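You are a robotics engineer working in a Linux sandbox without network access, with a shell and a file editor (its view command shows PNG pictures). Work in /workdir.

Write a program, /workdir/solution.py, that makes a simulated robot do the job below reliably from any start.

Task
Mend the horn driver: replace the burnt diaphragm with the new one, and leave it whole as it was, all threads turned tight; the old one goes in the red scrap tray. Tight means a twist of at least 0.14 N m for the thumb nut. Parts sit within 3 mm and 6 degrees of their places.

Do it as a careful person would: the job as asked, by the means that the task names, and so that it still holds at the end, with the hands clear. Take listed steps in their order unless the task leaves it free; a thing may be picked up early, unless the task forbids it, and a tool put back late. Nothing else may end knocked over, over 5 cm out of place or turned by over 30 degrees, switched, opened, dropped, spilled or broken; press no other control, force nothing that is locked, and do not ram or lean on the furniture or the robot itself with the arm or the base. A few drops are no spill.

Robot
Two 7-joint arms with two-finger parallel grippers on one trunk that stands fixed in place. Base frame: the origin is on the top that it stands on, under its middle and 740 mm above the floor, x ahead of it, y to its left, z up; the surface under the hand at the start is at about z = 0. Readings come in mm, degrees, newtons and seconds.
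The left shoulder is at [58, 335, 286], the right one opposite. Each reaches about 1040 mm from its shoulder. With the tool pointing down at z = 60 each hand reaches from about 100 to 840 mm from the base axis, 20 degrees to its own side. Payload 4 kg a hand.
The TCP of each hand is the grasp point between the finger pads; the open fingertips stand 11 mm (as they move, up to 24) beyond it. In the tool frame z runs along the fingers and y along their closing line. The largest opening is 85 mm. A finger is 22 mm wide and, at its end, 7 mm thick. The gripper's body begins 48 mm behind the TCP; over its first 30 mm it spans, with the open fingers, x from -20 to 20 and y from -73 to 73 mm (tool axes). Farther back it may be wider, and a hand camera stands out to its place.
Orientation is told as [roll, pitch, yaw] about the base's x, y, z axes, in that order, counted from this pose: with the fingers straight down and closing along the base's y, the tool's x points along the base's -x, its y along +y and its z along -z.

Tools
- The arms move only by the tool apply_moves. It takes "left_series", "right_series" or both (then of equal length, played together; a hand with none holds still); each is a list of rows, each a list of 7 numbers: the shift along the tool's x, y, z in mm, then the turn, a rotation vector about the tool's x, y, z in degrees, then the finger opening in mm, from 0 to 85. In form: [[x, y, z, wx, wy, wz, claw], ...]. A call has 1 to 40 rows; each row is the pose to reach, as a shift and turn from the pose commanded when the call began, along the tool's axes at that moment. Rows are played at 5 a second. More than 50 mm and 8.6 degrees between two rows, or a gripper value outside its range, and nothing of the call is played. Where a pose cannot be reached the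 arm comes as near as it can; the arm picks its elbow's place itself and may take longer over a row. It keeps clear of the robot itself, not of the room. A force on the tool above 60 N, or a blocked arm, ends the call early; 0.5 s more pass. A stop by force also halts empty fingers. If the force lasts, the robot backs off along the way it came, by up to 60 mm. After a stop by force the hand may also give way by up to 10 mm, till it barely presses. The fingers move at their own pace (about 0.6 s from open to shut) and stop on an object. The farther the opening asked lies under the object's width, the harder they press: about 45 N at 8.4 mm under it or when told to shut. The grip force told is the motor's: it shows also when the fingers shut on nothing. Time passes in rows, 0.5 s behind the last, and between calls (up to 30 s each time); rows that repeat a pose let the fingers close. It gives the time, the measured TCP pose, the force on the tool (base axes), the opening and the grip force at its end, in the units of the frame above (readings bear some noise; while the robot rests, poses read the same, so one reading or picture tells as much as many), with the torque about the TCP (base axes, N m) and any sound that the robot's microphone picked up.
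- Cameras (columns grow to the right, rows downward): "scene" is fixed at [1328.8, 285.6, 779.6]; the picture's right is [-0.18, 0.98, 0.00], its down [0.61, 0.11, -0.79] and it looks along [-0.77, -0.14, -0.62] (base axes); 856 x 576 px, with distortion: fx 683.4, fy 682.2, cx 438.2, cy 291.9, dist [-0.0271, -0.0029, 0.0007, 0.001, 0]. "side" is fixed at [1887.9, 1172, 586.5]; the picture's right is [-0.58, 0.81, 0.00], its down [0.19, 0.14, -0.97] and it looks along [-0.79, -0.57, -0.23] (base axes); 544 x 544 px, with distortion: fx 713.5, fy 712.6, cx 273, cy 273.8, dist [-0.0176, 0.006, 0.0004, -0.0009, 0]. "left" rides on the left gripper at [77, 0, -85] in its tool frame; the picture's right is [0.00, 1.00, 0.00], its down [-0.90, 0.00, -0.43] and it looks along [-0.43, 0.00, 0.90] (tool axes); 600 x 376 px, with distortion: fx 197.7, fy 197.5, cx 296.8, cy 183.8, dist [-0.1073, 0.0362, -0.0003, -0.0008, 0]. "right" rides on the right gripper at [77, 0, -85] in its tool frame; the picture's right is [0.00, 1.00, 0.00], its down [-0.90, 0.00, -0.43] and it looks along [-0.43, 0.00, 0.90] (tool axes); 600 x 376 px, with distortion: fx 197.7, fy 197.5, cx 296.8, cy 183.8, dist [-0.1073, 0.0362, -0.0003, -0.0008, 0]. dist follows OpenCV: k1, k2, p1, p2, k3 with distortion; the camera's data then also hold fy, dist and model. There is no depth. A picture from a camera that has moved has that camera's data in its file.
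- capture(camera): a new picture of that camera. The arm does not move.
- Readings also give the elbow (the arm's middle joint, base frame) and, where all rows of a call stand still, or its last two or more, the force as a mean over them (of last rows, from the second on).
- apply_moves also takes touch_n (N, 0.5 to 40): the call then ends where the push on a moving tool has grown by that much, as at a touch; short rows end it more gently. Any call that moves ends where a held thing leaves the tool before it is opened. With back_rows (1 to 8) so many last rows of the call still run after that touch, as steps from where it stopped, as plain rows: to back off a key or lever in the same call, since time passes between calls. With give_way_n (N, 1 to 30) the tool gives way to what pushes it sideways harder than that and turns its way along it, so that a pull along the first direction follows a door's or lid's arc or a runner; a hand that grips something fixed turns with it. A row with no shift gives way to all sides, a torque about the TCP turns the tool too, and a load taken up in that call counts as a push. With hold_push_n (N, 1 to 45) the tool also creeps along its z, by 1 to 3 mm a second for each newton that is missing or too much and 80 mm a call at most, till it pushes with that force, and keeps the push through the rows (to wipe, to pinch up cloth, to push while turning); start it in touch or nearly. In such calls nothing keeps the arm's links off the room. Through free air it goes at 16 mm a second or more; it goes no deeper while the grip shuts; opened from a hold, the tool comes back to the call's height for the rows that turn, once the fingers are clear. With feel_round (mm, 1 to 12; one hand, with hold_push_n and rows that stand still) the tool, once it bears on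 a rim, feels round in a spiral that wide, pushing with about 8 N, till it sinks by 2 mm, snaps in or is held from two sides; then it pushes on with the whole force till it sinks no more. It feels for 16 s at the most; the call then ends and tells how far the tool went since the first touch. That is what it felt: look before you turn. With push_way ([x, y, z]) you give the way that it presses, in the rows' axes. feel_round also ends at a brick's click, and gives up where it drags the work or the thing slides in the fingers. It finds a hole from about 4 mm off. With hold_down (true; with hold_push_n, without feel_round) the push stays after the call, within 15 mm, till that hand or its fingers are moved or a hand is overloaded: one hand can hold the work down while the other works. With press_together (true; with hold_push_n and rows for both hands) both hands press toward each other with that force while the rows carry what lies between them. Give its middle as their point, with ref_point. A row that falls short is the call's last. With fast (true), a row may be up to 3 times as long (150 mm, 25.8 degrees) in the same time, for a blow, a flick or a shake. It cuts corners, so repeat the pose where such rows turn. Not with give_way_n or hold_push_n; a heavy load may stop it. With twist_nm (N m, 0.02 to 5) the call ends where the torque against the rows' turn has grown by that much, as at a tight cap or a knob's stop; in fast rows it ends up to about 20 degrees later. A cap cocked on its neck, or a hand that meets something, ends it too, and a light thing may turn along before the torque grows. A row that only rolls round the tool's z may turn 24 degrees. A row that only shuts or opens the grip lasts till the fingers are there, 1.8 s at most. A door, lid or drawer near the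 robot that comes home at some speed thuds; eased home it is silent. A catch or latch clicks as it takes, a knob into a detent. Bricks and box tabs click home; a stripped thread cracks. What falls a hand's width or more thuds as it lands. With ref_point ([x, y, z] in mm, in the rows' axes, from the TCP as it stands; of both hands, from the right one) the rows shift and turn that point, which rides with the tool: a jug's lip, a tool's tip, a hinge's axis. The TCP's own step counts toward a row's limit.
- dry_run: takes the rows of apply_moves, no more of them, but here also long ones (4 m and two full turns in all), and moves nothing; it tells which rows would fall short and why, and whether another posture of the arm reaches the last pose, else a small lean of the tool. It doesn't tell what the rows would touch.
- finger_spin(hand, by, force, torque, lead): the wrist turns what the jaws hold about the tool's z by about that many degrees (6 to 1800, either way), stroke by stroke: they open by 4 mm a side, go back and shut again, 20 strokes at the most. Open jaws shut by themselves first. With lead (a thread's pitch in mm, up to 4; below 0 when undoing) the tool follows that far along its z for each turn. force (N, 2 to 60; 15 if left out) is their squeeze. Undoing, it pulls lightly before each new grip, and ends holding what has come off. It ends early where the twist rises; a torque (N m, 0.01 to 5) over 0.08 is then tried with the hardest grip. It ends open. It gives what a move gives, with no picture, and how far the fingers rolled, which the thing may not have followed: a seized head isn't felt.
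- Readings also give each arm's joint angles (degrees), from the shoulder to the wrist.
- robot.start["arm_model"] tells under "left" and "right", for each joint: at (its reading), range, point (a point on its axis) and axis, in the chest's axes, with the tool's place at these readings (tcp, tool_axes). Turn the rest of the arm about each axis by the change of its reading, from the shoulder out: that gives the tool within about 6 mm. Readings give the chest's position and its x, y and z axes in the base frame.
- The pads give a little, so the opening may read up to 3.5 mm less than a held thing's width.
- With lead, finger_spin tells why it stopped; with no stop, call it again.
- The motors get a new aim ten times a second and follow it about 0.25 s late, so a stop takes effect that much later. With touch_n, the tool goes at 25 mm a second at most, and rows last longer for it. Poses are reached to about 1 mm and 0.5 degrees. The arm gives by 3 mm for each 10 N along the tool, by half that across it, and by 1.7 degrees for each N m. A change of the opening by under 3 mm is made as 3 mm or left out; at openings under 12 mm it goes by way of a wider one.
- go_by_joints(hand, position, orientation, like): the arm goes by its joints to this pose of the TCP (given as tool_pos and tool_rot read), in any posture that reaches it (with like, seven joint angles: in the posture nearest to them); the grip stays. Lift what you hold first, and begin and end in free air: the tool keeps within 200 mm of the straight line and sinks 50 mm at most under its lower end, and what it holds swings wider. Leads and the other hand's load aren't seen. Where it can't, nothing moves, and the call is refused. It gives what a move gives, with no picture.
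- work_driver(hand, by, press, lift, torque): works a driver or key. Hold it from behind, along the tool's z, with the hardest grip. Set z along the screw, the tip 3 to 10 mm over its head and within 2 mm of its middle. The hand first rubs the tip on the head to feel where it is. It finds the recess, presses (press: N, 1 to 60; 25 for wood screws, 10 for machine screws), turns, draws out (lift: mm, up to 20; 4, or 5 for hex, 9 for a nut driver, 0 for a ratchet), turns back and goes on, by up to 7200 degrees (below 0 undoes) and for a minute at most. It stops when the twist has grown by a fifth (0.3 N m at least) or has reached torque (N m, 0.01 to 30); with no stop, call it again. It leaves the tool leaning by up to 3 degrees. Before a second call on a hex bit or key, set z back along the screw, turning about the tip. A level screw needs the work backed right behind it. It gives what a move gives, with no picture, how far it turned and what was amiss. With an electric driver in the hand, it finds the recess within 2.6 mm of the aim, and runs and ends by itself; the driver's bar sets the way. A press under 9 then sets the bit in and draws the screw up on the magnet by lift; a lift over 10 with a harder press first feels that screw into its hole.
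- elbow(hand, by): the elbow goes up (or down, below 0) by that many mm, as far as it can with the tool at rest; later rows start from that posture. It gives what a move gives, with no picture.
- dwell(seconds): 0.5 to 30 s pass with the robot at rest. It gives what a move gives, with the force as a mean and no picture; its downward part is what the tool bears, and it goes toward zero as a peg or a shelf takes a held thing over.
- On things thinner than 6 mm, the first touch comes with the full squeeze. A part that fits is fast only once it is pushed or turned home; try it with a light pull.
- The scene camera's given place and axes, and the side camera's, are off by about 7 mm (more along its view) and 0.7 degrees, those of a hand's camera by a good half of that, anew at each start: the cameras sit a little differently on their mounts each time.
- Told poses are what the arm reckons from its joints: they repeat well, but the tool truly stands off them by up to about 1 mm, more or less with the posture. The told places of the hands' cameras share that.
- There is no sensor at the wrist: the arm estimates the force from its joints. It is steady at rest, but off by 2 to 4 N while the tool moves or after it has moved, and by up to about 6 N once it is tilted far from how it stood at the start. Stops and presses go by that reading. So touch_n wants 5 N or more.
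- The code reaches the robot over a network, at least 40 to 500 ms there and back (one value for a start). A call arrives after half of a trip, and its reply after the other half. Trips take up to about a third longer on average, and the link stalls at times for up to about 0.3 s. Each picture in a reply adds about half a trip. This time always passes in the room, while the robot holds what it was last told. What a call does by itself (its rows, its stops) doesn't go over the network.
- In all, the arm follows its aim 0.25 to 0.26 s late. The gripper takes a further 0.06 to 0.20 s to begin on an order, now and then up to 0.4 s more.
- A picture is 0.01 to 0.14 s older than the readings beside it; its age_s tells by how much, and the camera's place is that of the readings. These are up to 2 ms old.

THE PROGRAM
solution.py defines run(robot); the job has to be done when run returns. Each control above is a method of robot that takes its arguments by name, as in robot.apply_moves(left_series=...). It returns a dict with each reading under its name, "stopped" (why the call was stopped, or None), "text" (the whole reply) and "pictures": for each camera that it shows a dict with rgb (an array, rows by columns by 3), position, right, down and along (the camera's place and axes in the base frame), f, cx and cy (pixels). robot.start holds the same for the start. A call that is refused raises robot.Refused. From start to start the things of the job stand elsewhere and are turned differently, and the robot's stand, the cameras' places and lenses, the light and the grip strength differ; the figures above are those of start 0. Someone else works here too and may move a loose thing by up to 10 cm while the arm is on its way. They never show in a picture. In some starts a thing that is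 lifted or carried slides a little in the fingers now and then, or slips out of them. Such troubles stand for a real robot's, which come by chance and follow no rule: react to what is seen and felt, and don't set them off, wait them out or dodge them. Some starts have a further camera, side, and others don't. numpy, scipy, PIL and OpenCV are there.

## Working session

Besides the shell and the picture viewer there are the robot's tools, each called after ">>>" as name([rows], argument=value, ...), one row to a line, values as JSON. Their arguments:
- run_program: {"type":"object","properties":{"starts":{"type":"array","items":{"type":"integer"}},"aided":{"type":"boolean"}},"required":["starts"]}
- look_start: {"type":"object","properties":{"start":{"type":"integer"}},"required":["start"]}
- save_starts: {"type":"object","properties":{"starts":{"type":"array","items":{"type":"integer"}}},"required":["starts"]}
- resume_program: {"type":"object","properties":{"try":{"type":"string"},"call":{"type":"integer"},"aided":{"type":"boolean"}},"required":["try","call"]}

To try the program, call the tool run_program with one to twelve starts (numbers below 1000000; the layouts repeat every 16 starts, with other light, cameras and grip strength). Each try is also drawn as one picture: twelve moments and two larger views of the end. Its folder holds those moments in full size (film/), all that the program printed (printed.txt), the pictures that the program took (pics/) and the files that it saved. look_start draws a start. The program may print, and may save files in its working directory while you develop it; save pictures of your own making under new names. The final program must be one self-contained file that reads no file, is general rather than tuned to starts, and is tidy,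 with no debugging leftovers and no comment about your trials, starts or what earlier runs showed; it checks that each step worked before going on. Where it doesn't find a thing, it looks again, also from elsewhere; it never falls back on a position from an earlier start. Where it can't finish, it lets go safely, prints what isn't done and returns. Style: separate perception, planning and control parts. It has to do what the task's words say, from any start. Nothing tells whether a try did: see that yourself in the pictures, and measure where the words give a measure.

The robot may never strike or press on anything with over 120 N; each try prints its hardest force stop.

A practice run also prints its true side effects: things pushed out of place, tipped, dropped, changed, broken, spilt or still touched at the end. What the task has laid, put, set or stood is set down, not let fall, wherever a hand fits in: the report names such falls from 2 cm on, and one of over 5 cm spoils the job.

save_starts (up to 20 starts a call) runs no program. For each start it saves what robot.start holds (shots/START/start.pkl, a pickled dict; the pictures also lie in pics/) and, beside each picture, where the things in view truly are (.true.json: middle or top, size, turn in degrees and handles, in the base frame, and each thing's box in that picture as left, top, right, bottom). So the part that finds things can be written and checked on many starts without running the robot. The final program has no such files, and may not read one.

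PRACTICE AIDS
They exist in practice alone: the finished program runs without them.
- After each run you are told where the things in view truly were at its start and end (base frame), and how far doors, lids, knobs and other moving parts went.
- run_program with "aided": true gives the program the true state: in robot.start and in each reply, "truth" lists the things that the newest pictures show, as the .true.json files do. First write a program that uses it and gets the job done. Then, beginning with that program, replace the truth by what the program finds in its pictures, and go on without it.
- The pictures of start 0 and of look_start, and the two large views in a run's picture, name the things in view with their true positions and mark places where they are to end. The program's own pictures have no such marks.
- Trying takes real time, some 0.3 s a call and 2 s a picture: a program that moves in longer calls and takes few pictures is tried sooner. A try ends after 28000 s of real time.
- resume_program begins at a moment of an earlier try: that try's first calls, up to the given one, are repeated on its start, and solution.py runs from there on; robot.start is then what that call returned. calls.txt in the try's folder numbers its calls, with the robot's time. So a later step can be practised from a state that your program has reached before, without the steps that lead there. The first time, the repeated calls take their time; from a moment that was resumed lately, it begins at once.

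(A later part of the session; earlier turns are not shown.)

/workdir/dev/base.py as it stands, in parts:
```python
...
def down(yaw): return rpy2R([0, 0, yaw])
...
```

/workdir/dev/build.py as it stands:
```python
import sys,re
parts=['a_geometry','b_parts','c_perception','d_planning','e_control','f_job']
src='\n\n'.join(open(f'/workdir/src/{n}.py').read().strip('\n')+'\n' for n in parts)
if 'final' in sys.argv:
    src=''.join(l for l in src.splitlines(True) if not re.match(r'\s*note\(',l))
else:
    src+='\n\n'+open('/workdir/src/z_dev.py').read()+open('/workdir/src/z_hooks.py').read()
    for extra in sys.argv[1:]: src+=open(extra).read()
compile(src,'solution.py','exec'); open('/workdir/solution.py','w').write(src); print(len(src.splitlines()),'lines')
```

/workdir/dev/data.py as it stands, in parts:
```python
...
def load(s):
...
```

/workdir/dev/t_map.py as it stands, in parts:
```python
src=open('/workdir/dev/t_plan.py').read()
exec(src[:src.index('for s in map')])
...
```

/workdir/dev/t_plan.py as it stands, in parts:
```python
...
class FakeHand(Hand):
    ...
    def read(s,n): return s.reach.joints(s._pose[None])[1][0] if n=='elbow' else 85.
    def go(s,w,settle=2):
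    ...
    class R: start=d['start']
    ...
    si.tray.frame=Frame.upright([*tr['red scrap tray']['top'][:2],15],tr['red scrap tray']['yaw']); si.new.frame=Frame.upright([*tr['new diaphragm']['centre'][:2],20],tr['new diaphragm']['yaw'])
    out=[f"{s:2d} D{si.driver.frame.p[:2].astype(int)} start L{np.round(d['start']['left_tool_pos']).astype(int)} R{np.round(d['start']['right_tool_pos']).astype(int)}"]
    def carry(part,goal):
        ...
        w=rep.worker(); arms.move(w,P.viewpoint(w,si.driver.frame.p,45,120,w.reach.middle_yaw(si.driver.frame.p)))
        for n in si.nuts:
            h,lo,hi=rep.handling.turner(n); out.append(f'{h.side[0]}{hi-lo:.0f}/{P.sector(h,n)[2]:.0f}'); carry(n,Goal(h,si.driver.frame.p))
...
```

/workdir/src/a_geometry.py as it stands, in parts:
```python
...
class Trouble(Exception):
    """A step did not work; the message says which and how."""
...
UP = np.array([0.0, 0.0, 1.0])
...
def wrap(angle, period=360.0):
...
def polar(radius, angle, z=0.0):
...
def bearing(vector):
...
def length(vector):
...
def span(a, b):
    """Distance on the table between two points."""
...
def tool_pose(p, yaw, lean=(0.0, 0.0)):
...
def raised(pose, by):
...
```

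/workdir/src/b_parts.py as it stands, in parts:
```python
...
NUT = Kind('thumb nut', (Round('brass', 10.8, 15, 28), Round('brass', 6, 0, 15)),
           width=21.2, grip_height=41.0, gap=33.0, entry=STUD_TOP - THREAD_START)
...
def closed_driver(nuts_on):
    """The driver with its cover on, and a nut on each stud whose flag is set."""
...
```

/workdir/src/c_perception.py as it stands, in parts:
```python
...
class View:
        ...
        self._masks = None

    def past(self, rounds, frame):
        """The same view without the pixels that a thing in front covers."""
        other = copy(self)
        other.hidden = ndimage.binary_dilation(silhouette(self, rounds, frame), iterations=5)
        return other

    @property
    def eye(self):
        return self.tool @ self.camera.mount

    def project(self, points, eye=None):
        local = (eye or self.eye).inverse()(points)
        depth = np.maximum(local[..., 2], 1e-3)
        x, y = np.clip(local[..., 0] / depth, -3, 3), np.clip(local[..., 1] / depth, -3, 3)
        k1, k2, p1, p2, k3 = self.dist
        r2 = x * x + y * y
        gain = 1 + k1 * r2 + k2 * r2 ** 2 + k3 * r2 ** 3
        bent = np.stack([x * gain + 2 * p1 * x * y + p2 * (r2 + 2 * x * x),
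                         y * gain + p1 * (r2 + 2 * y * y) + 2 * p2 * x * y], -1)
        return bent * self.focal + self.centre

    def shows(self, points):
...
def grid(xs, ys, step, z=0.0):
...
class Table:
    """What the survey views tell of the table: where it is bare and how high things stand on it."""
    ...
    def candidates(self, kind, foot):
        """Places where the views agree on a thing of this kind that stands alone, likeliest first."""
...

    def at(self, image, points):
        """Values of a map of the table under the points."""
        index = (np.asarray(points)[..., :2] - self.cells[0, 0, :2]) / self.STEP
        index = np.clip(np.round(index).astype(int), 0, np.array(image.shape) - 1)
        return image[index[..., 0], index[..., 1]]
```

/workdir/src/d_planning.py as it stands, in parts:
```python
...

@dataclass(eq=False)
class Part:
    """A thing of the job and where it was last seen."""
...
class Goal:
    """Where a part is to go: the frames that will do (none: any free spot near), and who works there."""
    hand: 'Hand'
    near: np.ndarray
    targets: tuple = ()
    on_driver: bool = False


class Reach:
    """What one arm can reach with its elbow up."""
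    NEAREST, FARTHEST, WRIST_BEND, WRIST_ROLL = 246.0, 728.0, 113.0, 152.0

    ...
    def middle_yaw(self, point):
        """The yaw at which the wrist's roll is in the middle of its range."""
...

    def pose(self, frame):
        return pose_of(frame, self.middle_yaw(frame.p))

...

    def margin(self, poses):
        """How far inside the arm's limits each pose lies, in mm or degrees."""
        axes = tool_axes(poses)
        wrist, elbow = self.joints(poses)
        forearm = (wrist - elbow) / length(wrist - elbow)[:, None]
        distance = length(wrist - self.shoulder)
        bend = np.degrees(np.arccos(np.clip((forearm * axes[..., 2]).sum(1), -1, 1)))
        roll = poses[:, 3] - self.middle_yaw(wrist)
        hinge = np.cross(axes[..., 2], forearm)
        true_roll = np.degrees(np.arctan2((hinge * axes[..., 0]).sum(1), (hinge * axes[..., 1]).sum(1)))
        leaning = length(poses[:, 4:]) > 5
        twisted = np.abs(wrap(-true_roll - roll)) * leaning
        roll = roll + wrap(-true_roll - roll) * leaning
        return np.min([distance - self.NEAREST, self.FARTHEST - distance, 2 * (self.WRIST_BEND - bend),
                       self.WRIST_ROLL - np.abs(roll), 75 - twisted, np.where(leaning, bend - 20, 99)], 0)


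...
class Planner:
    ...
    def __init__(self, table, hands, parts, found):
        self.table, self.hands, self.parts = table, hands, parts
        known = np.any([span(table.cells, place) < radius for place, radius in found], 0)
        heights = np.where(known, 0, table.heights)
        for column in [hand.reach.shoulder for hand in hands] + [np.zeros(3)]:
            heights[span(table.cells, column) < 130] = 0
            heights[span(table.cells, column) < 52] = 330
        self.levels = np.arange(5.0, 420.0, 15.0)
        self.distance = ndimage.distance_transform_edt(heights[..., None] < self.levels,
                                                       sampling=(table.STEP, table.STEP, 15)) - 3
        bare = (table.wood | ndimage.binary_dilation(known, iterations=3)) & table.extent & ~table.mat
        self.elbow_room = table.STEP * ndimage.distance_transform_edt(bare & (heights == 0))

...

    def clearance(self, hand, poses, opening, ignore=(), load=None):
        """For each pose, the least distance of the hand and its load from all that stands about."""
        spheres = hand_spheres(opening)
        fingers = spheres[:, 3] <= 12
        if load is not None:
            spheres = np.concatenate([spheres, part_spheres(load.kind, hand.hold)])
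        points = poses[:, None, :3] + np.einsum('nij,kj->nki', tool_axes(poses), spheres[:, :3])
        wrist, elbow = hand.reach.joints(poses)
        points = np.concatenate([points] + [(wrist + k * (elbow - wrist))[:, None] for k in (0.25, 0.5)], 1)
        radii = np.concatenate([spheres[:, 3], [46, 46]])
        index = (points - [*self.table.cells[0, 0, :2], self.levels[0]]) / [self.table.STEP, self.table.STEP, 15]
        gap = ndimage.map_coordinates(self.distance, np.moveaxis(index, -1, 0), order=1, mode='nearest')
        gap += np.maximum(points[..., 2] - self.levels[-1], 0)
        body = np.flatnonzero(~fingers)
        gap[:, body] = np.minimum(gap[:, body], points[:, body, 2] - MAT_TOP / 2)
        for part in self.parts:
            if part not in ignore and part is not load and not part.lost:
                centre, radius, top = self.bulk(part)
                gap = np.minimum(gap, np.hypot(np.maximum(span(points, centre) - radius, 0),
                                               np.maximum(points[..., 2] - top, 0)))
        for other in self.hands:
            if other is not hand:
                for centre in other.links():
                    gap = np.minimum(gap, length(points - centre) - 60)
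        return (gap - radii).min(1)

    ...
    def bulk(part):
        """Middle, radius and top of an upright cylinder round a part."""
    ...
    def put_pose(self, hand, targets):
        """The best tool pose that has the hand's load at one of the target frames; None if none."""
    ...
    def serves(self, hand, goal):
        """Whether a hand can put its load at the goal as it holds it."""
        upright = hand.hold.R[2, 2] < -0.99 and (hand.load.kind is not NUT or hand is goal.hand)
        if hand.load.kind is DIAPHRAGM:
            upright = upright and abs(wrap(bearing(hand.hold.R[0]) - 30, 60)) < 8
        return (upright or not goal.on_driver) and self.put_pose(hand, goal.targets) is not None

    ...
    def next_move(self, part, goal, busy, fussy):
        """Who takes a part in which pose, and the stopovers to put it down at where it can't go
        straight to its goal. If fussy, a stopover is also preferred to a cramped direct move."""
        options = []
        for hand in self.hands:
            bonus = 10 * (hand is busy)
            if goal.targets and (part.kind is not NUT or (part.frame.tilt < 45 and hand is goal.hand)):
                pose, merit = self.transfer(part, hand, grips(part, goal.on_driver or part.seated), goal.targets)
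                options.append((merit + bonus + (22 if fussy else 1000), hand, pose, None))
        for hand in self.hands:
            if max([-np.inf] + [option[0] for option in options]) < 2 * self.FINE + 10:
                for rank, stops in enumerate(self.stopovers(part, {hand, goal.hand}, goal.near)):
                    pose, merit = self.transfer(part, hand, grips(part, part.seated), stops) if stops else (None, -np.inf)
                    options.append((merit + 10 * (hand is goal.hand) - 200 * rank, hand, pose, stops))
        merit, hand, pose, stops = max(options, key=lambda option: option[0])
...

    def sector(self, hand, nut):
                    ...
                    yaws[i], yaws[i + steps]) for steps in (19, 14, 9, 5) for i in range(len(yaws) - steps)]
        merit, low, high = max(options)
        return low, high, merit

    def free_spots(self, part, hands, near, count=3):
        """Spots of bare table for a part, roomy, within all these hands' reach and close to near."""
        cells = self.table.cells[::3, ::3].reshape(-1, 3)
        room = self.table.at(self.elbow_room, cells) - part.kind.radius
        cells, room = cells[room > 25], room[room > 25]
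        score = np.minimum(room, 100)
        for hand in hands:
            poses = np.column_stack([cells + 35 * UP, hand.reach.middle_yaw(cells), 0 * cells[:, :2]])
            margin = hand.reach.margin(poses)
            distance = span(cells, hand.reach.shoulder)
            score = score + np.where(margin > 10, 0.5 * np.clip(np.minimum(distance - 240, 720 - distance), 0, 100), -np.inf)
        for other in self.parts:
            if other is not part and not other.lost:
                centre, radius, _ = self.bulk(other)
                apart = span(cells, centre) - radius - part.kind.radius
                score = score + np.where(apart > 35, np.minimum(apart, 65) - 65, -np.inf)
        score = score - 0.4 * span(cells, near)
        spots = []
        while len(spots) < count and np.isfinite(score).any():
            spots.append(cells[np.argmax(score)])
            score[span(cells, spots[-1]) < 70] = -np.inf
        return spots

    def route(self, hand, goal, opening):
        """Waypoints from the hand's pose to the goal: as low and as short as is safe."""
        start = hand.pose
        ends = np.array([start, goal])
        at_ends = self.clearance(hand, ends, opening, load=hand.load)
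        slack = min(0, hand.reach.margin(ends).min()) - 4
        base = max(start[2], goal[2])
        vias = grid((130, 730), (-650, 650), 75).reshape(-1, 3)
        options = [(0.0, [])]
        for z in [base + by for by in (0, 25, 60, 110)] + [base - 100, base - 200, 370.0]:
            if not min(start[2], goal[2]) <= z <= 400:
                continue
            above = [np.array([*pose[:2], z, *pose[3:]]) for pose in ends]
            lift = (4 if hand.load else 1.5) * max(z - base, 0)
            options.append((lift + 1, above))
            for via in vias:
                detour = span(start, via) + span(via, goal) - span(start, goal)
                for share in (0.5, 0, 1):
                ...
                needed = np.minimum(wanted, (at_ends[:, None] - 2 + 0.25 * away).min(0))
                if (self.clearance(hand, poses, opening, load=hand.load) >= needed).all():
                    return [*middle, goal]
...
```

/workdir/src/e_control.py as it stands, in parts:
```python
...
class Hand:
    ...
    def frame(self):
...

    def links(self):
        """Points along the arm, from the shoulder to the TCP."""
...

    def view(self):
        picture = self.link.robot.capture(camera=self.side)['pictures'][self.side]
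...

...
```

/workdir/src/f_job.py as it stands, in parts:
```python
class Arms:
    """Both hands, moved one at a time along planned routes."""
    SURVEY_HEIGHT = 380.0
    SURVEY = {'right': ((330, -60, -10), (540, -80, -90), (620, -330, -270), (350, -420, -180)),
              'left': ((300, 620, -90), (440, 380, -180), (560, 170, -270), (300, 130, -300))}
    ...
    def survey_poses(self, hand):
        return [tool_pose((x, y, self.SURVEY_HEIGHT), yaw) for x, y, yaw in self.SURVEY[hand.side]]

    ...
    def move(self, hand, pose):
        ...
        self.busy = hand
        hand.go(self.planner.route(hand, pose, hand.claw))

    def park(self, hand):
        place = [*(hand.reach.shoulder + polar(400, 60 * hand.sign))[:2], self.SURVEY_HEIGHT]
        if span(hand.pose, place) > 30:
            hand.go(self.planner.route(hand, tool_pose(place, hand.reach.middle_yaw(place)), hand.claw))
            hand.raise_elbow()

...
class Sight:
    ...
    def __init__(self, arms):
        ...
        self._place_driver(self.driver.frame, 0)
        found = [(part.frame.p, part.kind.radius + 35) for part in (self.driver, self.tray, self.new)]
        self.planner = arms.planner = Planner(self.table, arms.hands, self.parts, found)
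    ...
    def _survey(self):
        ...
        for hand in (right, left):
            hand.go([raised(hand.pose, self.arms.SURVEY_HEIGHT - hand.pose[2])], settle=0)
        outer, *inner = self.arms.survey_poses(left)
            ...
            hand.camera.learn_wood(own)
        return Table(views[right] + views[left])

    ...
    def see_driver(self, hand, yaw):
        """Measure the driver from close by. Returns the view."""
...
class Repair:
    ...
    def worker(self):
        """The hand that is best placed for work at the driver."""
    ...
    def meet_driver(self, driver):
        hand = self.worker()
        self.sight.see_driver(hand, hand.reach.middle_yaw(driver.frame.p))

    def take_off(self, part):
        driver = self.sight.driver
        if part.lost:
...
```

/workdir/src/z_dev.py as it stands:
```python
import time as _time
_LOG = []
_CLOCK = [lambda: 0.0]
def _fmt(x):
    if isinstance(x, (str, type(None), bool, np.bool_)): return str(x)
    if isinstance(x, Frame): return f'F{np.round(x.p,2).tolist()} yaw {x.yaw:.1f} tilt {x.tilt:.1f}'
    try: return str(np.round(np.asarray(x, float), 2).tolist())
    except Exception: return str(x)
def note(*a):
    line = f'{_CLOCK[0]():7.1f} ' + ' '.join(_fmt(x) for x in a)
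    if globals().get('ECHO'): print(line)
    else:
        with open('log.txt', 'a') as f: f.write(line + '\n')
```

View /tmp/a.png

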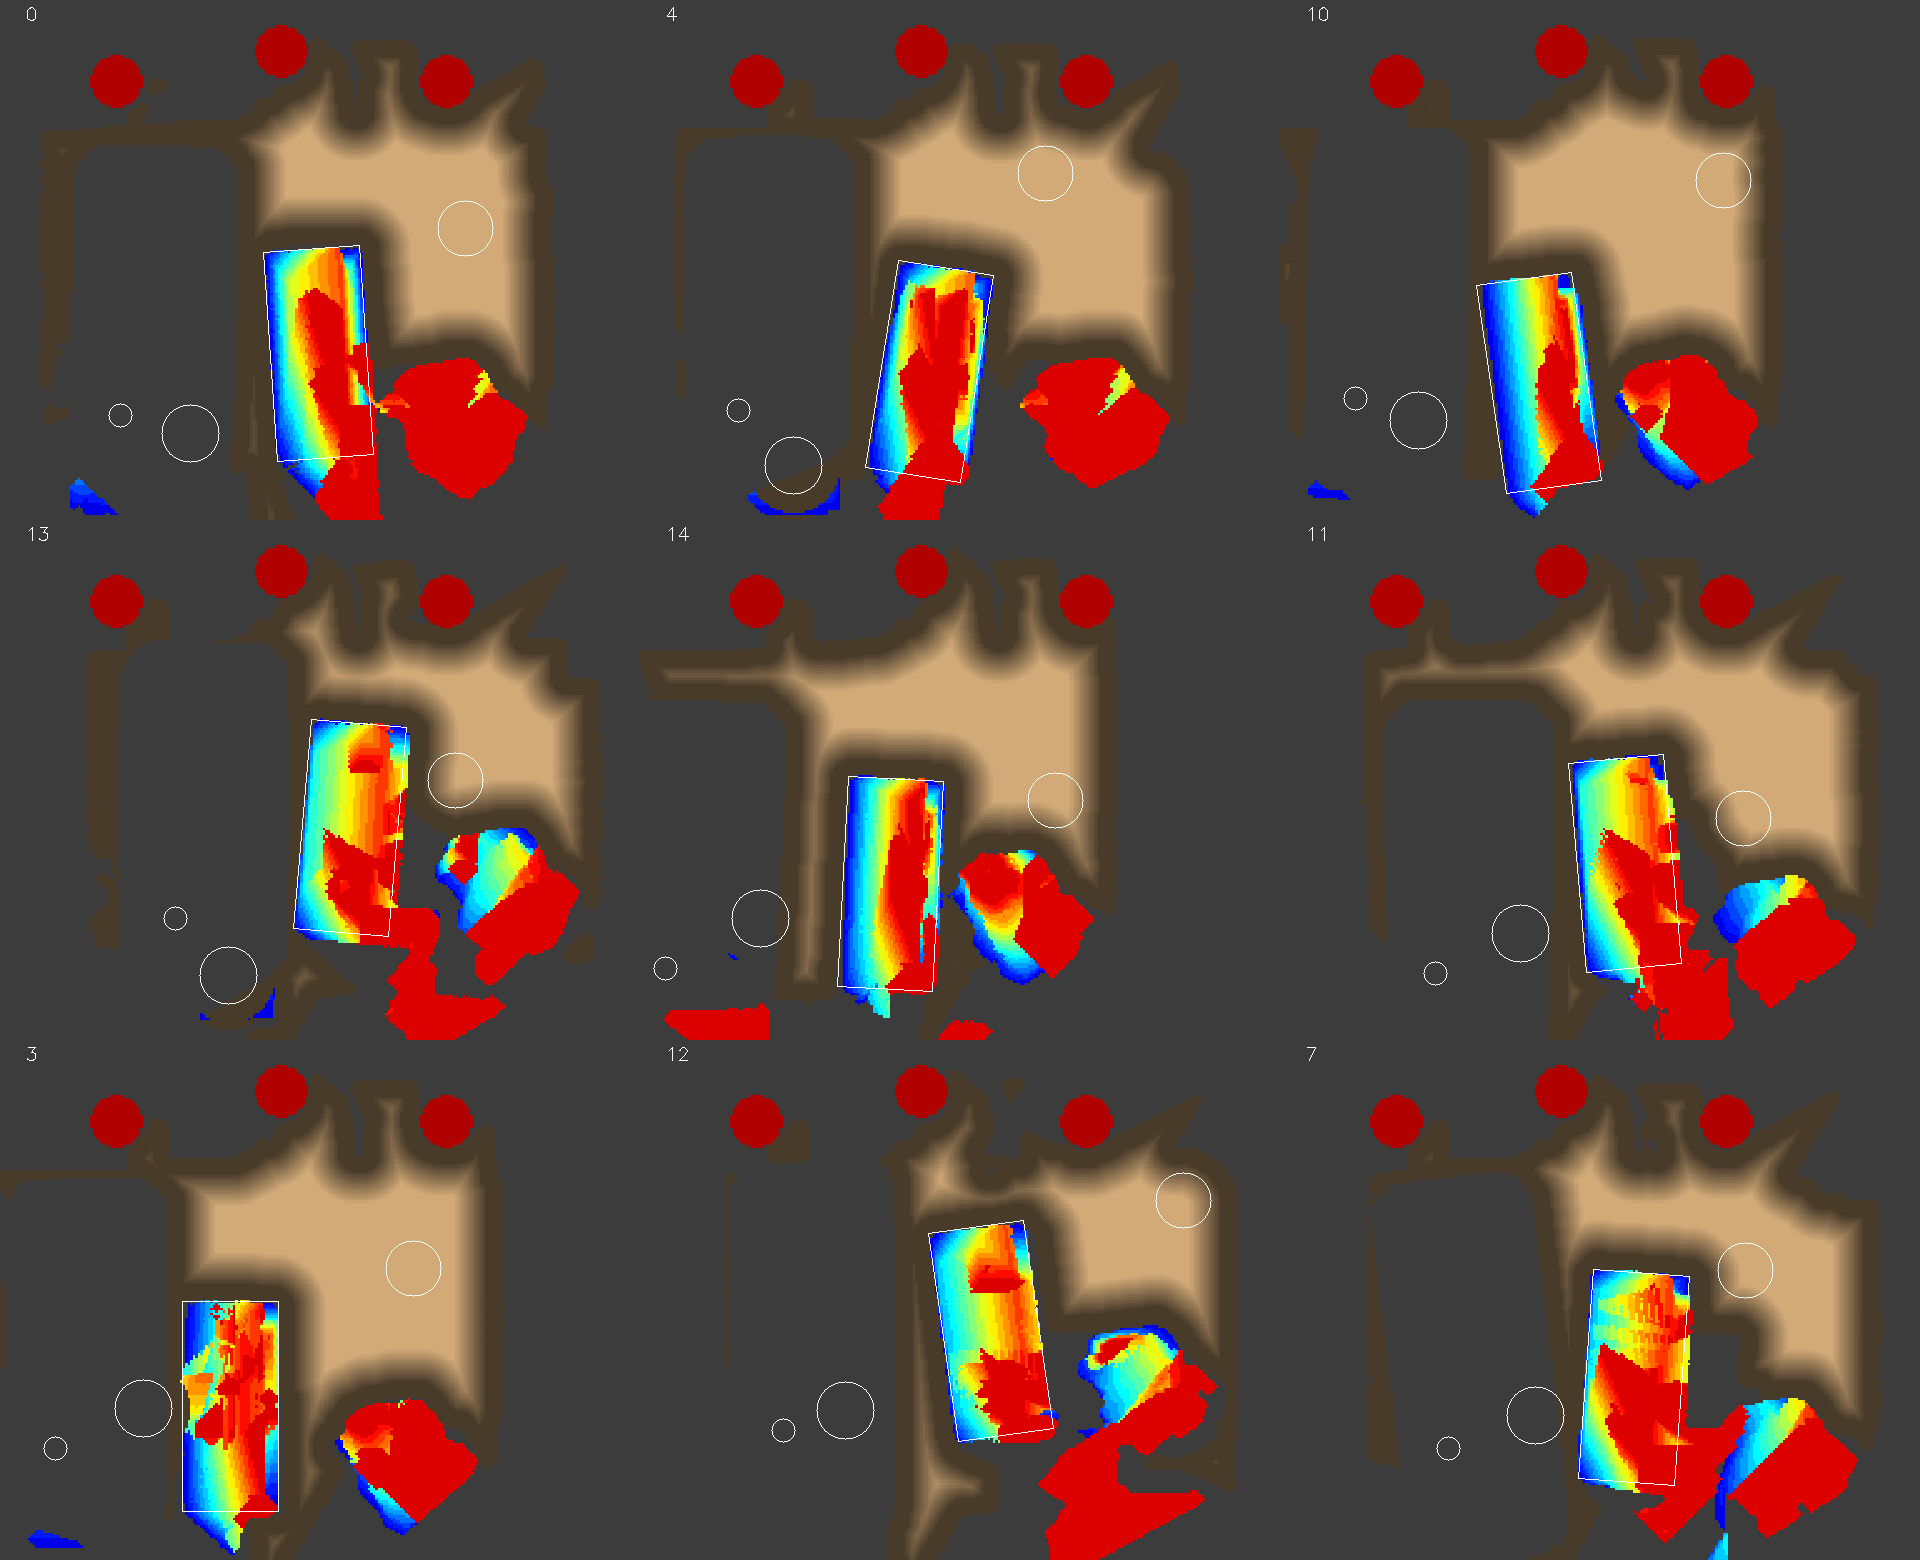

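```bash
cd /workdir; python3 - <<'EOF'
p='/workdir/src/d_planning.py'; s=open(p).read()
s=s.replace('''    def pose(self, frame):
        return pose_of''','''    @property
    def parked(self):
        """The pose out at its own side in which the arm is in nobody's way."""
        place = [*(self.shoulder + polar(400, 60 * np.sign(self.shoulder[1])))[:2], TRAVEL_HEIGHT]
        return tool_pose(place, self.middle_yaw(place))

    def pose(self, frame):
        return pose_of''')
s=s.replace('''    def margin(self, poses):''','''    def links(self, pose):
        """Points along the arm, from the shoulder to the TCP."""
        wrist, elbow = self.joints(pose[None])
        joints = [self.shoulder, elbow[0], wrist[0], pose[:3]]
        return np.concatenate([np.linspace(a, b, 6) for a, b in zip(joints, joints[1:])])

    def camera_over(self, point, yaw):
        """A pose at travel height with the camera above a point and the yaw near this one, or None."""
        poses = np.array([tool_pose([*(point + polar(77, turned))[:2], TRAVEL_HEIGHT], turned)
                          for turned in self.middle_yaw(point) + np.arange(-135, 136, 15)])
        poses = poses[self.margin(poses) > 5]
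        return poses[np.argmin(np.abs(wrap(poses[:, 3] - yaw)))] if len(poses) else None

    def margin(self, poses):''')
s=s.replace('''@dataclass(eq=False)
class Part:''','''TRAVEL_HEIGHT = 380.0


@dataclass(eq=False)
class Part:''')
s=s.replace('''    def clearance(self, hand, poses, opening, ignore=(), load=None):
        """For each pose, the least distance of the hand and its load from all that stands about."""''','''    def clearance(self, hand, poses, opening, ignore=(), load=None, at_once=False):
        """For each pose, the least distance of the hand and its load from all that stands about.
        The other arm counts as parked unless the move is to be made at once."""''')
s=s.replace('''                for centre in other.links():
                    gap = np.minimum(gap, length(points - centre) - 60)''','''                links = other.reach.links(other.pose if at_once else other.reach.parked)
                gap = np.minimum(gap, length(points[:, :, None] - links).min(2) - 60)''')
s=s.replace("at_ends = self.clearance(hand, ends, opening, load=hand.load)","at_ends = self.clearance(hand, ends, opening, load=hand.load, at_once=True)")
s=s.replace("if (self.clearance(hand, poses, opening, load=hand.load) >= needed).all():","if (self.clearance(hand, poses, opening, load=hand.load, at_once=True) >= needed).all():")
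s=s.replace('''            if goal.targets and (part.kind is not NUT or (part.frame.tilt < 45 and hand is goal.hand)):
''','''            if goal.targets and goal.allows(hand, part) and (part.kind is not NUT or part.frame.tilt < 45):
''')
s=s.replace('''    on_driver: bool = False
''','''    on_driver: bool = False

    def allows(self, hand, part):
        """Either hand may fit the cover or a diaphragm; all else is left to the goal's hand."""
        return hand is self.hand or (self.on_driver and part.kind is not NUT)
''')
s=s.replace('''        upright = hand.hold.R[2, 2] < -0.99 and (hand.load.kind is not NUT or hand is goal.hand)
''','''        upright = hand.hold.R[2, 2] < -0.99
''')
s=s.replace('''        return (upright or not goal.on_driver) and self.put_pose(hand, goal.targets) is not None''','''        return ((upright or not goal.on_driver) and goal.allows(hand, hand.load)
                and self.put_pose(hand, goal.targets) is not None)''')
s=s.replace('''options.append((merit + 10 * (hand is goal.hand) - 200 * rank, hand, pose, stops))''','''options.append((merit - 200 * rank - 0.02 * span(part.frame.p, hand.reach.shoulder) + 15, hand, pose, stops))''')
open(p,'w').write(s)

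p='/workdir/src/e_control.py'; s=open(p).read()
a=s.index('    def links(self):'); b=s.index('    def view(self):')
s=s[:a]+s[b:]
open(p,'w').write(s)

p='/workdir/src/c_perception.py'; s=open(p).read()
s=s.replace('''    def at(self, image, points):''','''    def overlooks(self, place):
        """Points from above which the slopes that tall things turn to a place can be made out,
        each with the bearing toward that place."""
        offsets = (self.cells - place)[self.heights > 130] * [1, 1, 0]
        offsets = offsets[(length(offsets) > 90) & (length(offsets) < 210)]
        points = []
        while len(offsets):
            nearest = offsets[np.argmin(length(offsets))]
            points += [(place + nearest + polar(beyond, bearing(nearest)), bearing(-nearest)) for beyond in (50, 120)]
            offsets = offsets[np.abs(wrap(bearing(offsets) - bearing(nearest))) > 65]
        return points

    def at(self, image, points):''')
open(p,'w').write(s)

p='/workdir/src/f_job.py'; s=open(p).read()
s=s.replace("    SURVEY_HEIGHT = 380.0\n","").replace("self.arms.SURVEY_HEIGHT","TRAVEL_HEIGHT").replace("tool_pose((x, y, self.SURVEY_HEIGHT)","tool_pose((x, y, TRAVEL_HEIGHT)")
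s=s.replace('''        place = [*(hand.reach.shoulder + polar(400, 60 * hand.sign))[:2], self.SURVEY_HEIGHT]
        if span(hand.pose, place) > 30:
            hand.go(self.planner.route(hand, tool_pose(place, hand.reach.middle_yaw(place)), hand.claw))
''','''        if span(hand.pose, hand.reach.parked) > 30:
            hand.go(self.planner.route(hand, hand.reach.parked, hand.claw))
''')
s=s.replace('''        return Table(views[right] + views[left])''','''        table = Table(views[right] + views[left])
        for place in table.candidates(closed_driver([True] * 3), 0.0)[:1]:
            for point, yaw in table.overlooks(place):
                pose = left.reach.camera_over(point, yaw)
                if pose is not None:
                    left.go([pose])
                    views[left].append(left.view())
        return Table(views[right] + views[left])''')
s=s.replace("part.kind.radius + 35) for part in","part.kind.radius + 30) for part in")
open(p,'w').write(s)
EOF
sed -i 's/^    def read(s,n).*/    def read(s,n): return 85./' dev/t_plan.py; timeout 550 python3 dev/t_plan.py | cut -c1-14,52-
```

```text
 0 D[362 375] 190/32 thu:l[485 430] l190/32 thu:l[455 280] l190/32 thu:l[500 355] cov:l[245  55] bur:l[305 235] bur:rL6 new:r[305 235] new:l cov:l 8s [4554, 5320]
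 1 D[294 242] 190/32 thu:l[410 175] l190/32 thu:l[335 115] l190/32 thu:l[395 340] cov:l[230  40] bur:r new:r cov:r 6s [5114, 3513]
 2 D[333 396] 190/32 thu:l[395 535] l190/27 thu:l[320 565] l190/32 thu:l[470 580] cov:l[155  70] bur:l[305 265] bur:r new:r[305 265] new:l cov:l 14s [4868, 5755]
 3 D[357 266] 190/32 thu:l[440 160] l190/32 thu:l[485 235] l190/32 thu:l[350 130] cov:l[260  40] bur:r new:r cov:r 10s [6116, 3610]
 4 D[243 252] 190/32 thu:l[335 145] l190/29 thu:l[380 235] r140/29 thu:r[245 115] cov:r[275  10] bur:r[140  70] bur:rL11 new:r cov:r 6s [6722, 2281]
 5 D[407 407] 190/32 thu:l[290 460] l190/32 thu:l[410 565] l190/32 thu:l[470 520] cov:l[200  70] bur:l[320 325] the right hand has no free way to [637. -89.  72.] 12s [1565, 3820]
 6 D[361 171] 190/32 thu:l[290  55] l190/32 thu:l[410 295] l190/32 thu:l[500 160] cov:l[200 100] bur:r new:r cov:r 7s [5195, 3652]
 7 D[364 369] 140/28 thu:l[425 490] l190/32 thu:l[335 505] l190/32 thu:l[500 535] cov:l[230  70] bur:l[110  70] bur:r new:r[110  70] new:l cov:l 6s [3771, 6684]
 8 D[437 284] 190/32 thu:l[500 400] l140/29 thu:l[410 415] l190/32 thu:l[335 370] cov:l[245  70] the right hand has no free way to [ 739. -197.   72.] 9s [1466, 2948]
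 9 D[286 172] 190/32 thu:l[260  40] l190/32 thu:l[410 220] l190/32 thu:l[395 310] cov:l[155  55] bur:r new:r cov:r 5s [4608, 3921]
10 D[265 325] 190/32 thu:r[350 220] r190/32 thu:l[335 130] r190/25 thu:r[185 205] cov:r[215  85] bur:r new:r cov:r 6s [6918, 1910]
11 D[497 366] 140/28 thu:l[440 490] l90/25 thu:l[515 520] l190/32 thu:l[380 430] cov:l[320 340] bur:l[200  40] bur:r new:r[244 100]L6 new:l cov:l 6s [3516, 5414]
12 D[220 518] 190/29 thu:l[350 445] l190/32 thu:l[350 535] l190/32 thu:l[365 355] cov:l[185  40] bur:l[650  10] bur:r new:r[650  10] new:l cov:l 21s [2715, 10181]
13 D[421 351] 140/28 thu:l[425 535] no hand can turn thumb nut 2 3s [271, 896]
14 D[463 270] 50/22 thu:l[365 175] l190/32 thu:l[320 100] l190/32 thu:l[335 265] cov:l[260  -5] bur:l[260 175] bur:r new:r[260 175]L11 new:l cov:l 6s [4195, 5293]
15 D[405 415] 190/32 thu:l[485 520] l190/32 thu:l[320 520] l190/32 thu:l[410 550] cov:l[260 145] bur:l[140  55] bur:rL6 new:r[140  55] new:l cov:l 6s [3759, 6088]
```

```bash
cd /workdir; python3 - <<'EOF'
p='/workdir/src/d_planning.py'; s=open(p).read()
a=s.index('    def free_spots(self')
s=s[:a]+'''    def free_spots(self, part, hands, near, count=3):
        """Spots of bare table for a part, roomy, within all these hands' reach and close to near."""
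        cells = self.table.cells[::3, ::3].reshape(-1, 3)
        room = self.table.at(self.elbow_room, cells) - part.kind.radius
        cells, room = cells[room > 20], room[room > 20]
        score = np.minimum(room, 80) - 0.3 * span(cells, near) + np.minimum(span(cells, (0, 0)) - 270, 0)
        for hand in hands:
            distance = span(cells, hand.reach.shoulder)
            inside = np.minimum(distance - 245, 705 - distance)
            score = score + np.where(inside > 0, 0.5 * np.minimum(inside, 90), -np.inf)
        for other in self.parts:
            if other is not part and not other.lost:
                centre, radius, _ = self.bulk(other)
                apart = span(cells, centre) - radius - part.kind.radius
                score = score + np.where(apart > 30, np.minimum(apart - 60, 0), -np.inf)
        for kind, place in self.kept:
            if kind is not part.kind:
                score = score + 3 * np.minimum(span(cells, place) - kind.radius - part.kind.radius - 50, 0)
        spots = []
        while len(spots) < count and np.isfinite(score).any():
            spots.append(cells[np.argmax(score)])
            score[span(cells, spots[-1]) < 70] = -np.inf
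        return spots

    def keep_spot(self, part, hands, near):
        """Keep the best free spot for a part that will need it later."""
        self.kept += [(part.kind, place) for place in self.free_spots(part, hands, near, 1)]

    def route(self, hand, goal):
        """Waypoints from the hand's pose to the goal: as low and as short as is safe."""
        for wanted in (15, 5):
            router = Router(self, hand, goal, wanted)
            way = router.straight() or router.round_about()
            if way:
                return way
        raise Trouble(f'the {hand.side} hand has no free way to {np.round(goal[:3])}')


class Router:
    """Finds a way for one move that keeps the wanted distance, except close to its two ends."""
    BATCH, CLEAR_HEIGHT = 80, 135.0

    def __init__(self, planner, hand, goal, wanted):
        self.planner, self.hand, self.wanted = planner, hand, wanted
        self.ends = np.array([hand.pose, goal])
        self.room_at_ends = self._room(self.ends)
        self.slack = min(0, hand.reach.margin(self.ends).min()) - 3

    def _room(self, poses):
        return self.planner.clearance(self.hand, poses, self.hand.claw, load=self.hand.load, at_once=True)

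    def _free(self, poses):
        away = np.array([span(poses, end) + 1.5 * np.abs(poses[:, 3] - end[3]) for end in self.ends])
        needed = np.minimum(self.wanted, (self.room_at_ends[:, None] - 2 + 0.25 * away).min(0))
        return (self.hand.reach.margin(poses) >= self.slack) & (self._room(poses) >= needed)

    def _free_legs(self, starts, ends):
        starts, ends = np.broadcast_arrays(np.atleast_2d(starts), np.atleast_2d(ends))
        return self._free(np.linspace(starts, ends, 30).reshape(-1, 6)).reshape(30, -1).all(0)

    def _cost(self, starts, ends):
        change = ends - starts
        climb = np.maximum(change[..., 2], 0) * (3 if self.hand.load else 0.5)
        return length(change[..., :3]) + 0.4 * np.abs(change[..., 3]) + climb

    def straight(self):
        """In one leg, or up, across and down."""
        start, goal = self.ends
        top = self.ends[:, 2].max()
        for middle in [[]] + [[raised(end, top + by - end[2]) for end in self.ends] for by in (0, 25, 60)]:
            way = np.array([start, *middle, goal])
            if self._free_legs(way[:-1], way[1:]).all():
                return list(way[1:])
        return None

    def round_about(self):
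        """Up over the parts, by one or two points of a lattice, and down again."""
        first, last = (raised(end, max(self.CLEAR_HEIGHT - end[2], 0)) for end in self.ends)
        first, last = (up if self._free_legs(end, up)[0] else end for end, up in zip(self.ends, (first, last)))
        vias = np.array([tool_pose(place + z * UP, yaw)
                         for place in grid((140, 740), (-640, 640), 60).reshape(-1, 3)
                         for z in (self.CLEAR_HEIGHT, 240, TRAVEL_HEIGHT)
                         for yaw in (first[3], last[3], self.hand.reach.middle_yaw(place))])
        vias = vias[self._free(vias)]
        vias = vias[np.argsort(self._cost(first, vias) + self._cost(vias, last))]
        outward, homeward = np.zeros((0, 6)), np.zeros((0, 6))
        for k in range(0, len(vias), self.BATCH):
            batch = vias[k:k + self.BATCH]
            out, home = self._free_legs(first, batch), self._free_legs(batch, last)
            if (out & home).any():
                return [first, batch[out & home][0], last, self.ends[1]]
            outward, homeward = np.concatenate([outward, batch[out]]), np.concatenate([homeward, batch[home]])
            a, b = np.repeat(outward, len(homeward), 0), np.tile(homeward, (len(outward), 1))
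            order = np.argsort(self._cost(first, a) + self._cost(a, b) + self._cost(b, last))
            order = order[::1 + len(order) // (3 * self.BATCH)]
            joined = order[self._free_legs(a[order], b[order])] if len(order) else order
            if len(joined):
                return [first, a[joined[0]], b[joined[0]], last, self.ends[1]]
        return None
'''
s=s.replace('''        self.table, self.hands, self.parts = table, hands, parts
''','''        self.table, self.hands, self.parts, self.kept = table, hands, parts, []
''')
open(p,'w').write(s)
p='/workdir/src/f_job.py'; s=open(p).read()
s=s.replace("route(hand, pose, hand.claw)","route(hand, pose)").replace("route(hand, hand.reach.parked, hand.claw)","route(hand, hand.reach.parked)")
s=s.replace('''        self.sight.see_driver(hand, hand.reach.middle_yaw(driver.frame.p))
''','''        self.sight.see_driver(hand, hand.reach.middle_yaw(driver.frame.p))
        self.planner.keep_spot(self.sight.old, self.arms.hands, driver.frame.p)
        self.planner.keep_spot(self.sight.cover, [self.worker()], driver.frame.p)
''')
open(p,'w').write(s)
p='/workdir/dev/t_plan.py'; s=open(p).read()
s=s.replace("        for n in si.nuts:","        P.keep_spot(si.old,arms.hands,si.driver.frame.p); P.keep_spot(si.cover,[w],si.driver.frame.p)\n        for n in si.nuts:")
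s=s.replace(''' start L{np.round(d['start']['left_tool_pos']).astype(int)} R{np.round(d['start']['right_tool_pos']).astype(int)}''','')
open(p,'w').write(s)
EOF
timeout 550 python3 dev/t_plan.py
```

```text
 0 D[362 375] l190/32 thu:l[470 445] l190/32 thu:l[545 445] l190/32 thu:l[395 250] cov:l[515 280] bur:l[305 220] bur:rL6 new:r[305 220] new:l cov:l 7s [4521, 4494]
 1 D[294 242] r190/32 thu:l[275  10] l190/32 thu:l[470 325] l190/32 thu:l[395 325] cov:l[455 205] bur:r new:r cov:r 6s [5030, 3354]
 2 D[333 396] l190/32 thu:l[275 535] l190/27 thu:l[425 310] l190/32 thu:l[500 580] cov:l[395 550] bur:l[245 145] bur:r new:r[245 145] new:l cov:l 6s [3794, 5801]
 3 D[357 266] r190/32 thu:l[485 115] l190/32 thu:l[470 205] l190/32 thu:l[470 325] cov:l[275  70] bur:r new:r cov:r 8s [5512, 3522]
 4 D[243 252] r190/32 thu:l[380 220] l190/29 thu:l[395 310] r140/29 thu:r[230 130] cov:r[290  25] bur:r[470 235] bur:rL16 new:r cov:r 7s [7218, 2332]
 5 D[407 407] l190/32 thu:l[425 535] l190/32 thu:l[485 505] l190/32 thu:l[545 565] cov:l[305 520] bur:l[230 145] bur:r new:r[230 145] new:l cov:l 7s [3767, 5595]
 6 D[361 171] r190/32 thu:l[260 -35] l190/32 thu:l[395 295] l190/32 thu:l[485 205] cov:l[215 130] bur:r new:r cov:r 7s [5309, 3833]
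 7 D[364 369] l140/28 thu:l[350 505] l190/32 thu:l[275 475] l190/32 thu:l[305 550] cov:l[485 490] bur:l[275  40] bur:r new:r[275  40] new:l cov:l 6s [3165, 6125]
 8 D[437 284] l190/32 thu:l[500 460] l140/29 thu:l[320 220] l190/32 thu:l[515 385] cov:l[380 415] bur:r new:r cov:l 9s [4784, 3445]
 9 D[286 172] r190/32 thu:l[260 -65] l190/32 thu:l[395 325] l190/32 thu:l[320 295] cov:l[440 205] bur:r new:r cov:r 6s [4713, 3642]
10 D[265 325] r190/32 thu:r[335 115] r190/32 thu:l[440 160] r190/25 thu:r[410 280] cov:r[215 160] bur:r new:r cov:r 6s [6759, 1921]
11 D[497 366] l140/28 thu:l[515 490] l90/25 thu:l[485 550] l190/32 thu:l[380 385] cov:l[365 505] bur:l[275  85] bur:rL6 new:r[259 160]L6 new:l cov:l 6s [3821, 5670]
12 D[220 518] l190/29 thu:l[380 415] l190/32 thu:l[305 430] l190/32 thu:l[290 595] cov:l[395 535] bur:l[320 325] bur:r new:r[320 325] new:l cov:l 12s [4954, 4721]
13 D[421 351] l140/28 thu:l[305 400] no hand can turn thumb nut 2 4s [271, 870]
14 D[463 270] l50/22 thu:l[350 220] l190/32 thu:l[335 295] l190/32 thu:l[275 190] cov:l[290  70] bur:l[410 145] bur:r new:r[305 -65]L11 new:l cov:l 7s [4208, 5471]
15 D[405 415] l190/32 thu:l[350 535] l190/32 thu:l[410 550] l190/32 thu:l[290 475] cov:l[530 535] bur:l[275 130] bur:rL6 new:r[275 130] new:l cov:l 7s [3729, 5066]
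```

```bash
cd /workdir; python3 - <<'EOF'
p='/workdir/src/d_planning.py'; s=open(p).read()
s=s.replace('''        merit, low, high = max(options)
        return low, high, merit''','''        merit, low, high = max(options)
        return low, high, merit - 0.01 * abs(span(point, hand.reach.shoulder) - 430)''')
open(p,'w').write(s)
EOF
python3 dev/build.py
```

```text
1975 lines
```

>>> run_program(starts=[0,13,10,14], aided=true)

```text
start 0: the program ran to its end; ended at 34 s after 20 calls; force stops 0; side effects: none; picture: runs/010_start0/film.png
truly, at the start (base frame, mm): horn driver middle [362.0, 375.0, 34.0], turned 144.0 degrees; new diaphragm middle [733.0, -318.0, 27.0], turned -1.0 degrees; driver back cover middle [362.0, 375.0, 62.0], turned 144.0 degrees; thumb nut middle [337.0, 341.0, 71.0], turned 144.0 degrees; thumb nut middle [404.0, 370.0, 71.0], turned 144.0 degrees; thumb nut middle [345.0, 413.0, 71.0], turned 144.0 degrees; red scrap tray top [766.0, -183.0, 15.0], turned -2.0 degrees; horn driver leaflet middle [606.0, 76.0, 133.0], turned 4.0 degrees; teal tour t-shirt middle [734.0, 349.0, 41.0], its own corners (two of the hem, then the upper outer ends) [[690.0, 213.0, 2.0], [716.0, 349.0, 1.0], [811.0, 263.0, 3.0], [655.0, 279.0, 1.0]], the middle of its top edge [743.0, 488.0, 9.0], 13% lying open
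truly, at the end (base frame, mm): horn driver middle [362.0, 375.0, 34.0], turned 144.0 degrees; new diaphragm middle [733.0, -318.0, 27.0], turned -1.0 degrees; driver back cover middle [362.0, 375.0, 62.0], turned 144.0 degrees; thumb nut middle [337.0, 341.0, 71.0], turned 144.0 degrees; thumb nut middle [404.0, 370.0, 71.0], turned 144.0 degrees; thumb nut middle [345.0, 413.0, 71.0], turned 144.0 degrees; red scrap tray top [766.0, -183.0, 15.0], turned -2.0 degrees; horn driver leaflet middle [606.0, 76.0, 133.0], turned 4.0 degrees
Nothing is done: the table is not to be seen.
t 33.6

start 13: the program ran to its end; ended at 1025 s after 504 calls; force stops 0; side effects: none; picture: runs/010_start13/film.png
truly, at the start (base frame, mm): horn driver middle [421.0, 351.0, 34.0], turned 122.0 degrees; new diaphragm middle [691.0, -216.0, 27.0], turned -1.0 degrees; driver back cover middle [421.0, 351.0, 62.0], turned 122.0 degrees; thumb nut middle [385.0, 329.0, 71.0], turned 122.0 degrees; thumb nut middle [458.0, 331.0, 71.0], turned 122.0 degrees; thumb nut middle [419.0, 393.0, 71.0], turned 122.0 degrees; red scrap tray top [813.0, -107.0, 15.0], turned -1.0 degrees; horn driver leaflet middle [515.0, 139.0, 133.0], turned -5.0 degrees; horn driver work board middle [532.0, -154.0, 10.0], turned -1.0 degrees; teal tour t-shirt middle [634.0, 449.0, 41.0], its own corners (two of the hem, then the upper outer ends) [[590.0, 313.0, 2.0], [616.0, 449.0, 1.0], [711.0, 363.0, 3.0], [555.0, 379.0, 1.0]], the middle of its top edge [643.0, 588.0, 9.0], 13% lying open
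truly, at the end (base frame, mm): horn driver middle [419.0, 351.0, 34.0], turned 123.0 degrees; new diaphragm middle [420.0, 350.0, 59.0], turned 123.0 degrees; driver back cover middle [418.0, 350.0, 62.0], turned 122.0 degrees; thumb nut middle [305.0, 401.0, 14.0], turned 178.0 degrees; thumb nut middle [531.0, 577.0, 14.0], turned 138.0 degrees; thumb nut middle [456.0, 548.0, 14.0], turned -75.0 degrees; burnt diaphragm middle [813.0, -107.0, 23.0], turned -106.0 degrees; red scrap tray top [813.0, -107.0, 15.0], turned -1.0 degrees
the thumb nut 1 has shifted in the fingers; trying again
the thumb nut 1 has shifted in the fingers; trying again
the thumb nut 1 has shifted in the fingers; trying again
the thumb nut 1 has shifted in the fingers; trying again
the thumb nut 1 has shifted in the fingers; trying again
Stopped, as the thumb nut 1 has shifted in the fingers. Not done: screw on thumb nut 1; screw on thumb nut 2; screw on thumb nut 3; check the driver; check the tray.
t 1024.7

start 10: the program ran to its end; ended at 848 s after 369 calls; force stops 0; side effects: none; picture: runs/010_start10/film.png
truly, at the start (base frame, mm): horn driver middle [265.0, 325.0, 34.0], turned 153.0 degrees; new diaphragm middle [693.0, -412.0, 27.0], turned -2.0 degrees; driver back cover middle [265.0, 325.0, 62.0], turned 153.0 degrees; thumb nut middle [246.0, 288.0, 71.0], turned 153.0 degrees; thumb nut middle [306.0, 328.0, 71.0], turned 153.0 degrees; thumb nut middle [241.0, 360.0, 71.0], turned 153.0 degrees; red scrap tray top [742.0, -291.0, 15.0], turned -41.0 degrees; horn driver leaflet middle [665.0, -43.0, 133.0], turned 8.0 degrees
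truly, at the end (base frame, mm): horn driver middle [265.0, 325.0, 34.0], turned 153.0 degrees; new diaphragm middle [264.0, 326.0, 59.0], turned 152.0 degrees; driver back cover middle [266.0, 326.0, 62.0], turned 153.0 degrees; thumb nut middle [439.0, 161.0, 14.0], turned -90.0 degrees; thumb nut middle [274.0, 55.0, 14.0], turned -85.0 degrees; thumb nut middle [323.0, 224.0, 11.0], turned -2.0 degrees; burnt diaphragm middle [741.0, -291.0, 23.0], turned 109.0 degrees; red scrap tray top [743.0, -291.0, 15.0], turned -41.0 degrees
the thumb nut 1 has shifted in the fingers; trying again
the thumb nut 1 has shifted in the fingers; trying again
the thumb nut 1 has shifted in the fingers; trying again
the thumb nut 1 has shifted in the fingers; trying again
the thumb nut 1 has shifted in the fingers; trying again
Stopped, as the thumb nut 1 slipped out of the fingers. Not done: screw on thumb nut 1; screw on thumb nut 2; screw on thumb nut 3; check the driver; check the tray.
t 847.8

start 14: the program ran to its end; ended at 44 s after 24 calls; force stops 0; side effects: none; picture: runs/010_start14/film.png
truly, at the start (base frame, mm): horn driver middle [463.0, 270.0, 34.0], turned -127.0 degrees; new diaphragm middle [798.0, -512.0, 27.0], turned -3.0 degrees; driver back cover middle [463.0, 270.0, 62.0], turned -127.0 degrees; thumb nut middle [496.0, 245.0, 71.0], turned -127.0 degrees; thumb nut middle [468.0, 312.0, 71.0], turned -127.0 degrees; thumb nut middle [424.0, 254.0, 71.0], turned -127.0 degrees; red scrap tray top [706.0, -334.0, 15.0], turned -78.0 degrees; horn driver leaflet middle [627.0, -60.0, 133.0], turned -3.0 degrees
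truly, at the end (base frame, mm): horn driver middle [463.0, 270.0, 34.0], turned -127.0 degrees; new diaphragm middle [798.0, -512.0, 27.0], turned -3.0 degrees; driver back cover middle [463.0, 270.0, 62.0], turned -127.0 degrees; thumb nut middle [496.0, 245.0, 71.0], turned -127.0 degrees; thumb nut middle [468.0, 312.0, 71.0], turned -127.0 degrees; thumb nut middle [424.0, 254.0, 71.0], turned -127.0 degrees; red scrap tray top [706.0, -334.0, 15.0], turned -78.0 degrees; teal tour t-shirt middle [684.0, 199.0, 41.0], its own corners (two of the hem, then the upper outer ends) [[640.0, 63.0, 2.0], [666.0, 199.0, 1.0], [761.0, 113.0, 3.0], [605.0, 129.0, 1.0]], the middle of its top edge [693.0, 338.0, 9.0], 13% lying open; horn driver leaflet middle [627.0, -60.0, 133.0], turned -3.0 degrees
Nothing is done: the diaphragm is not to be seen.
t 43.0
```

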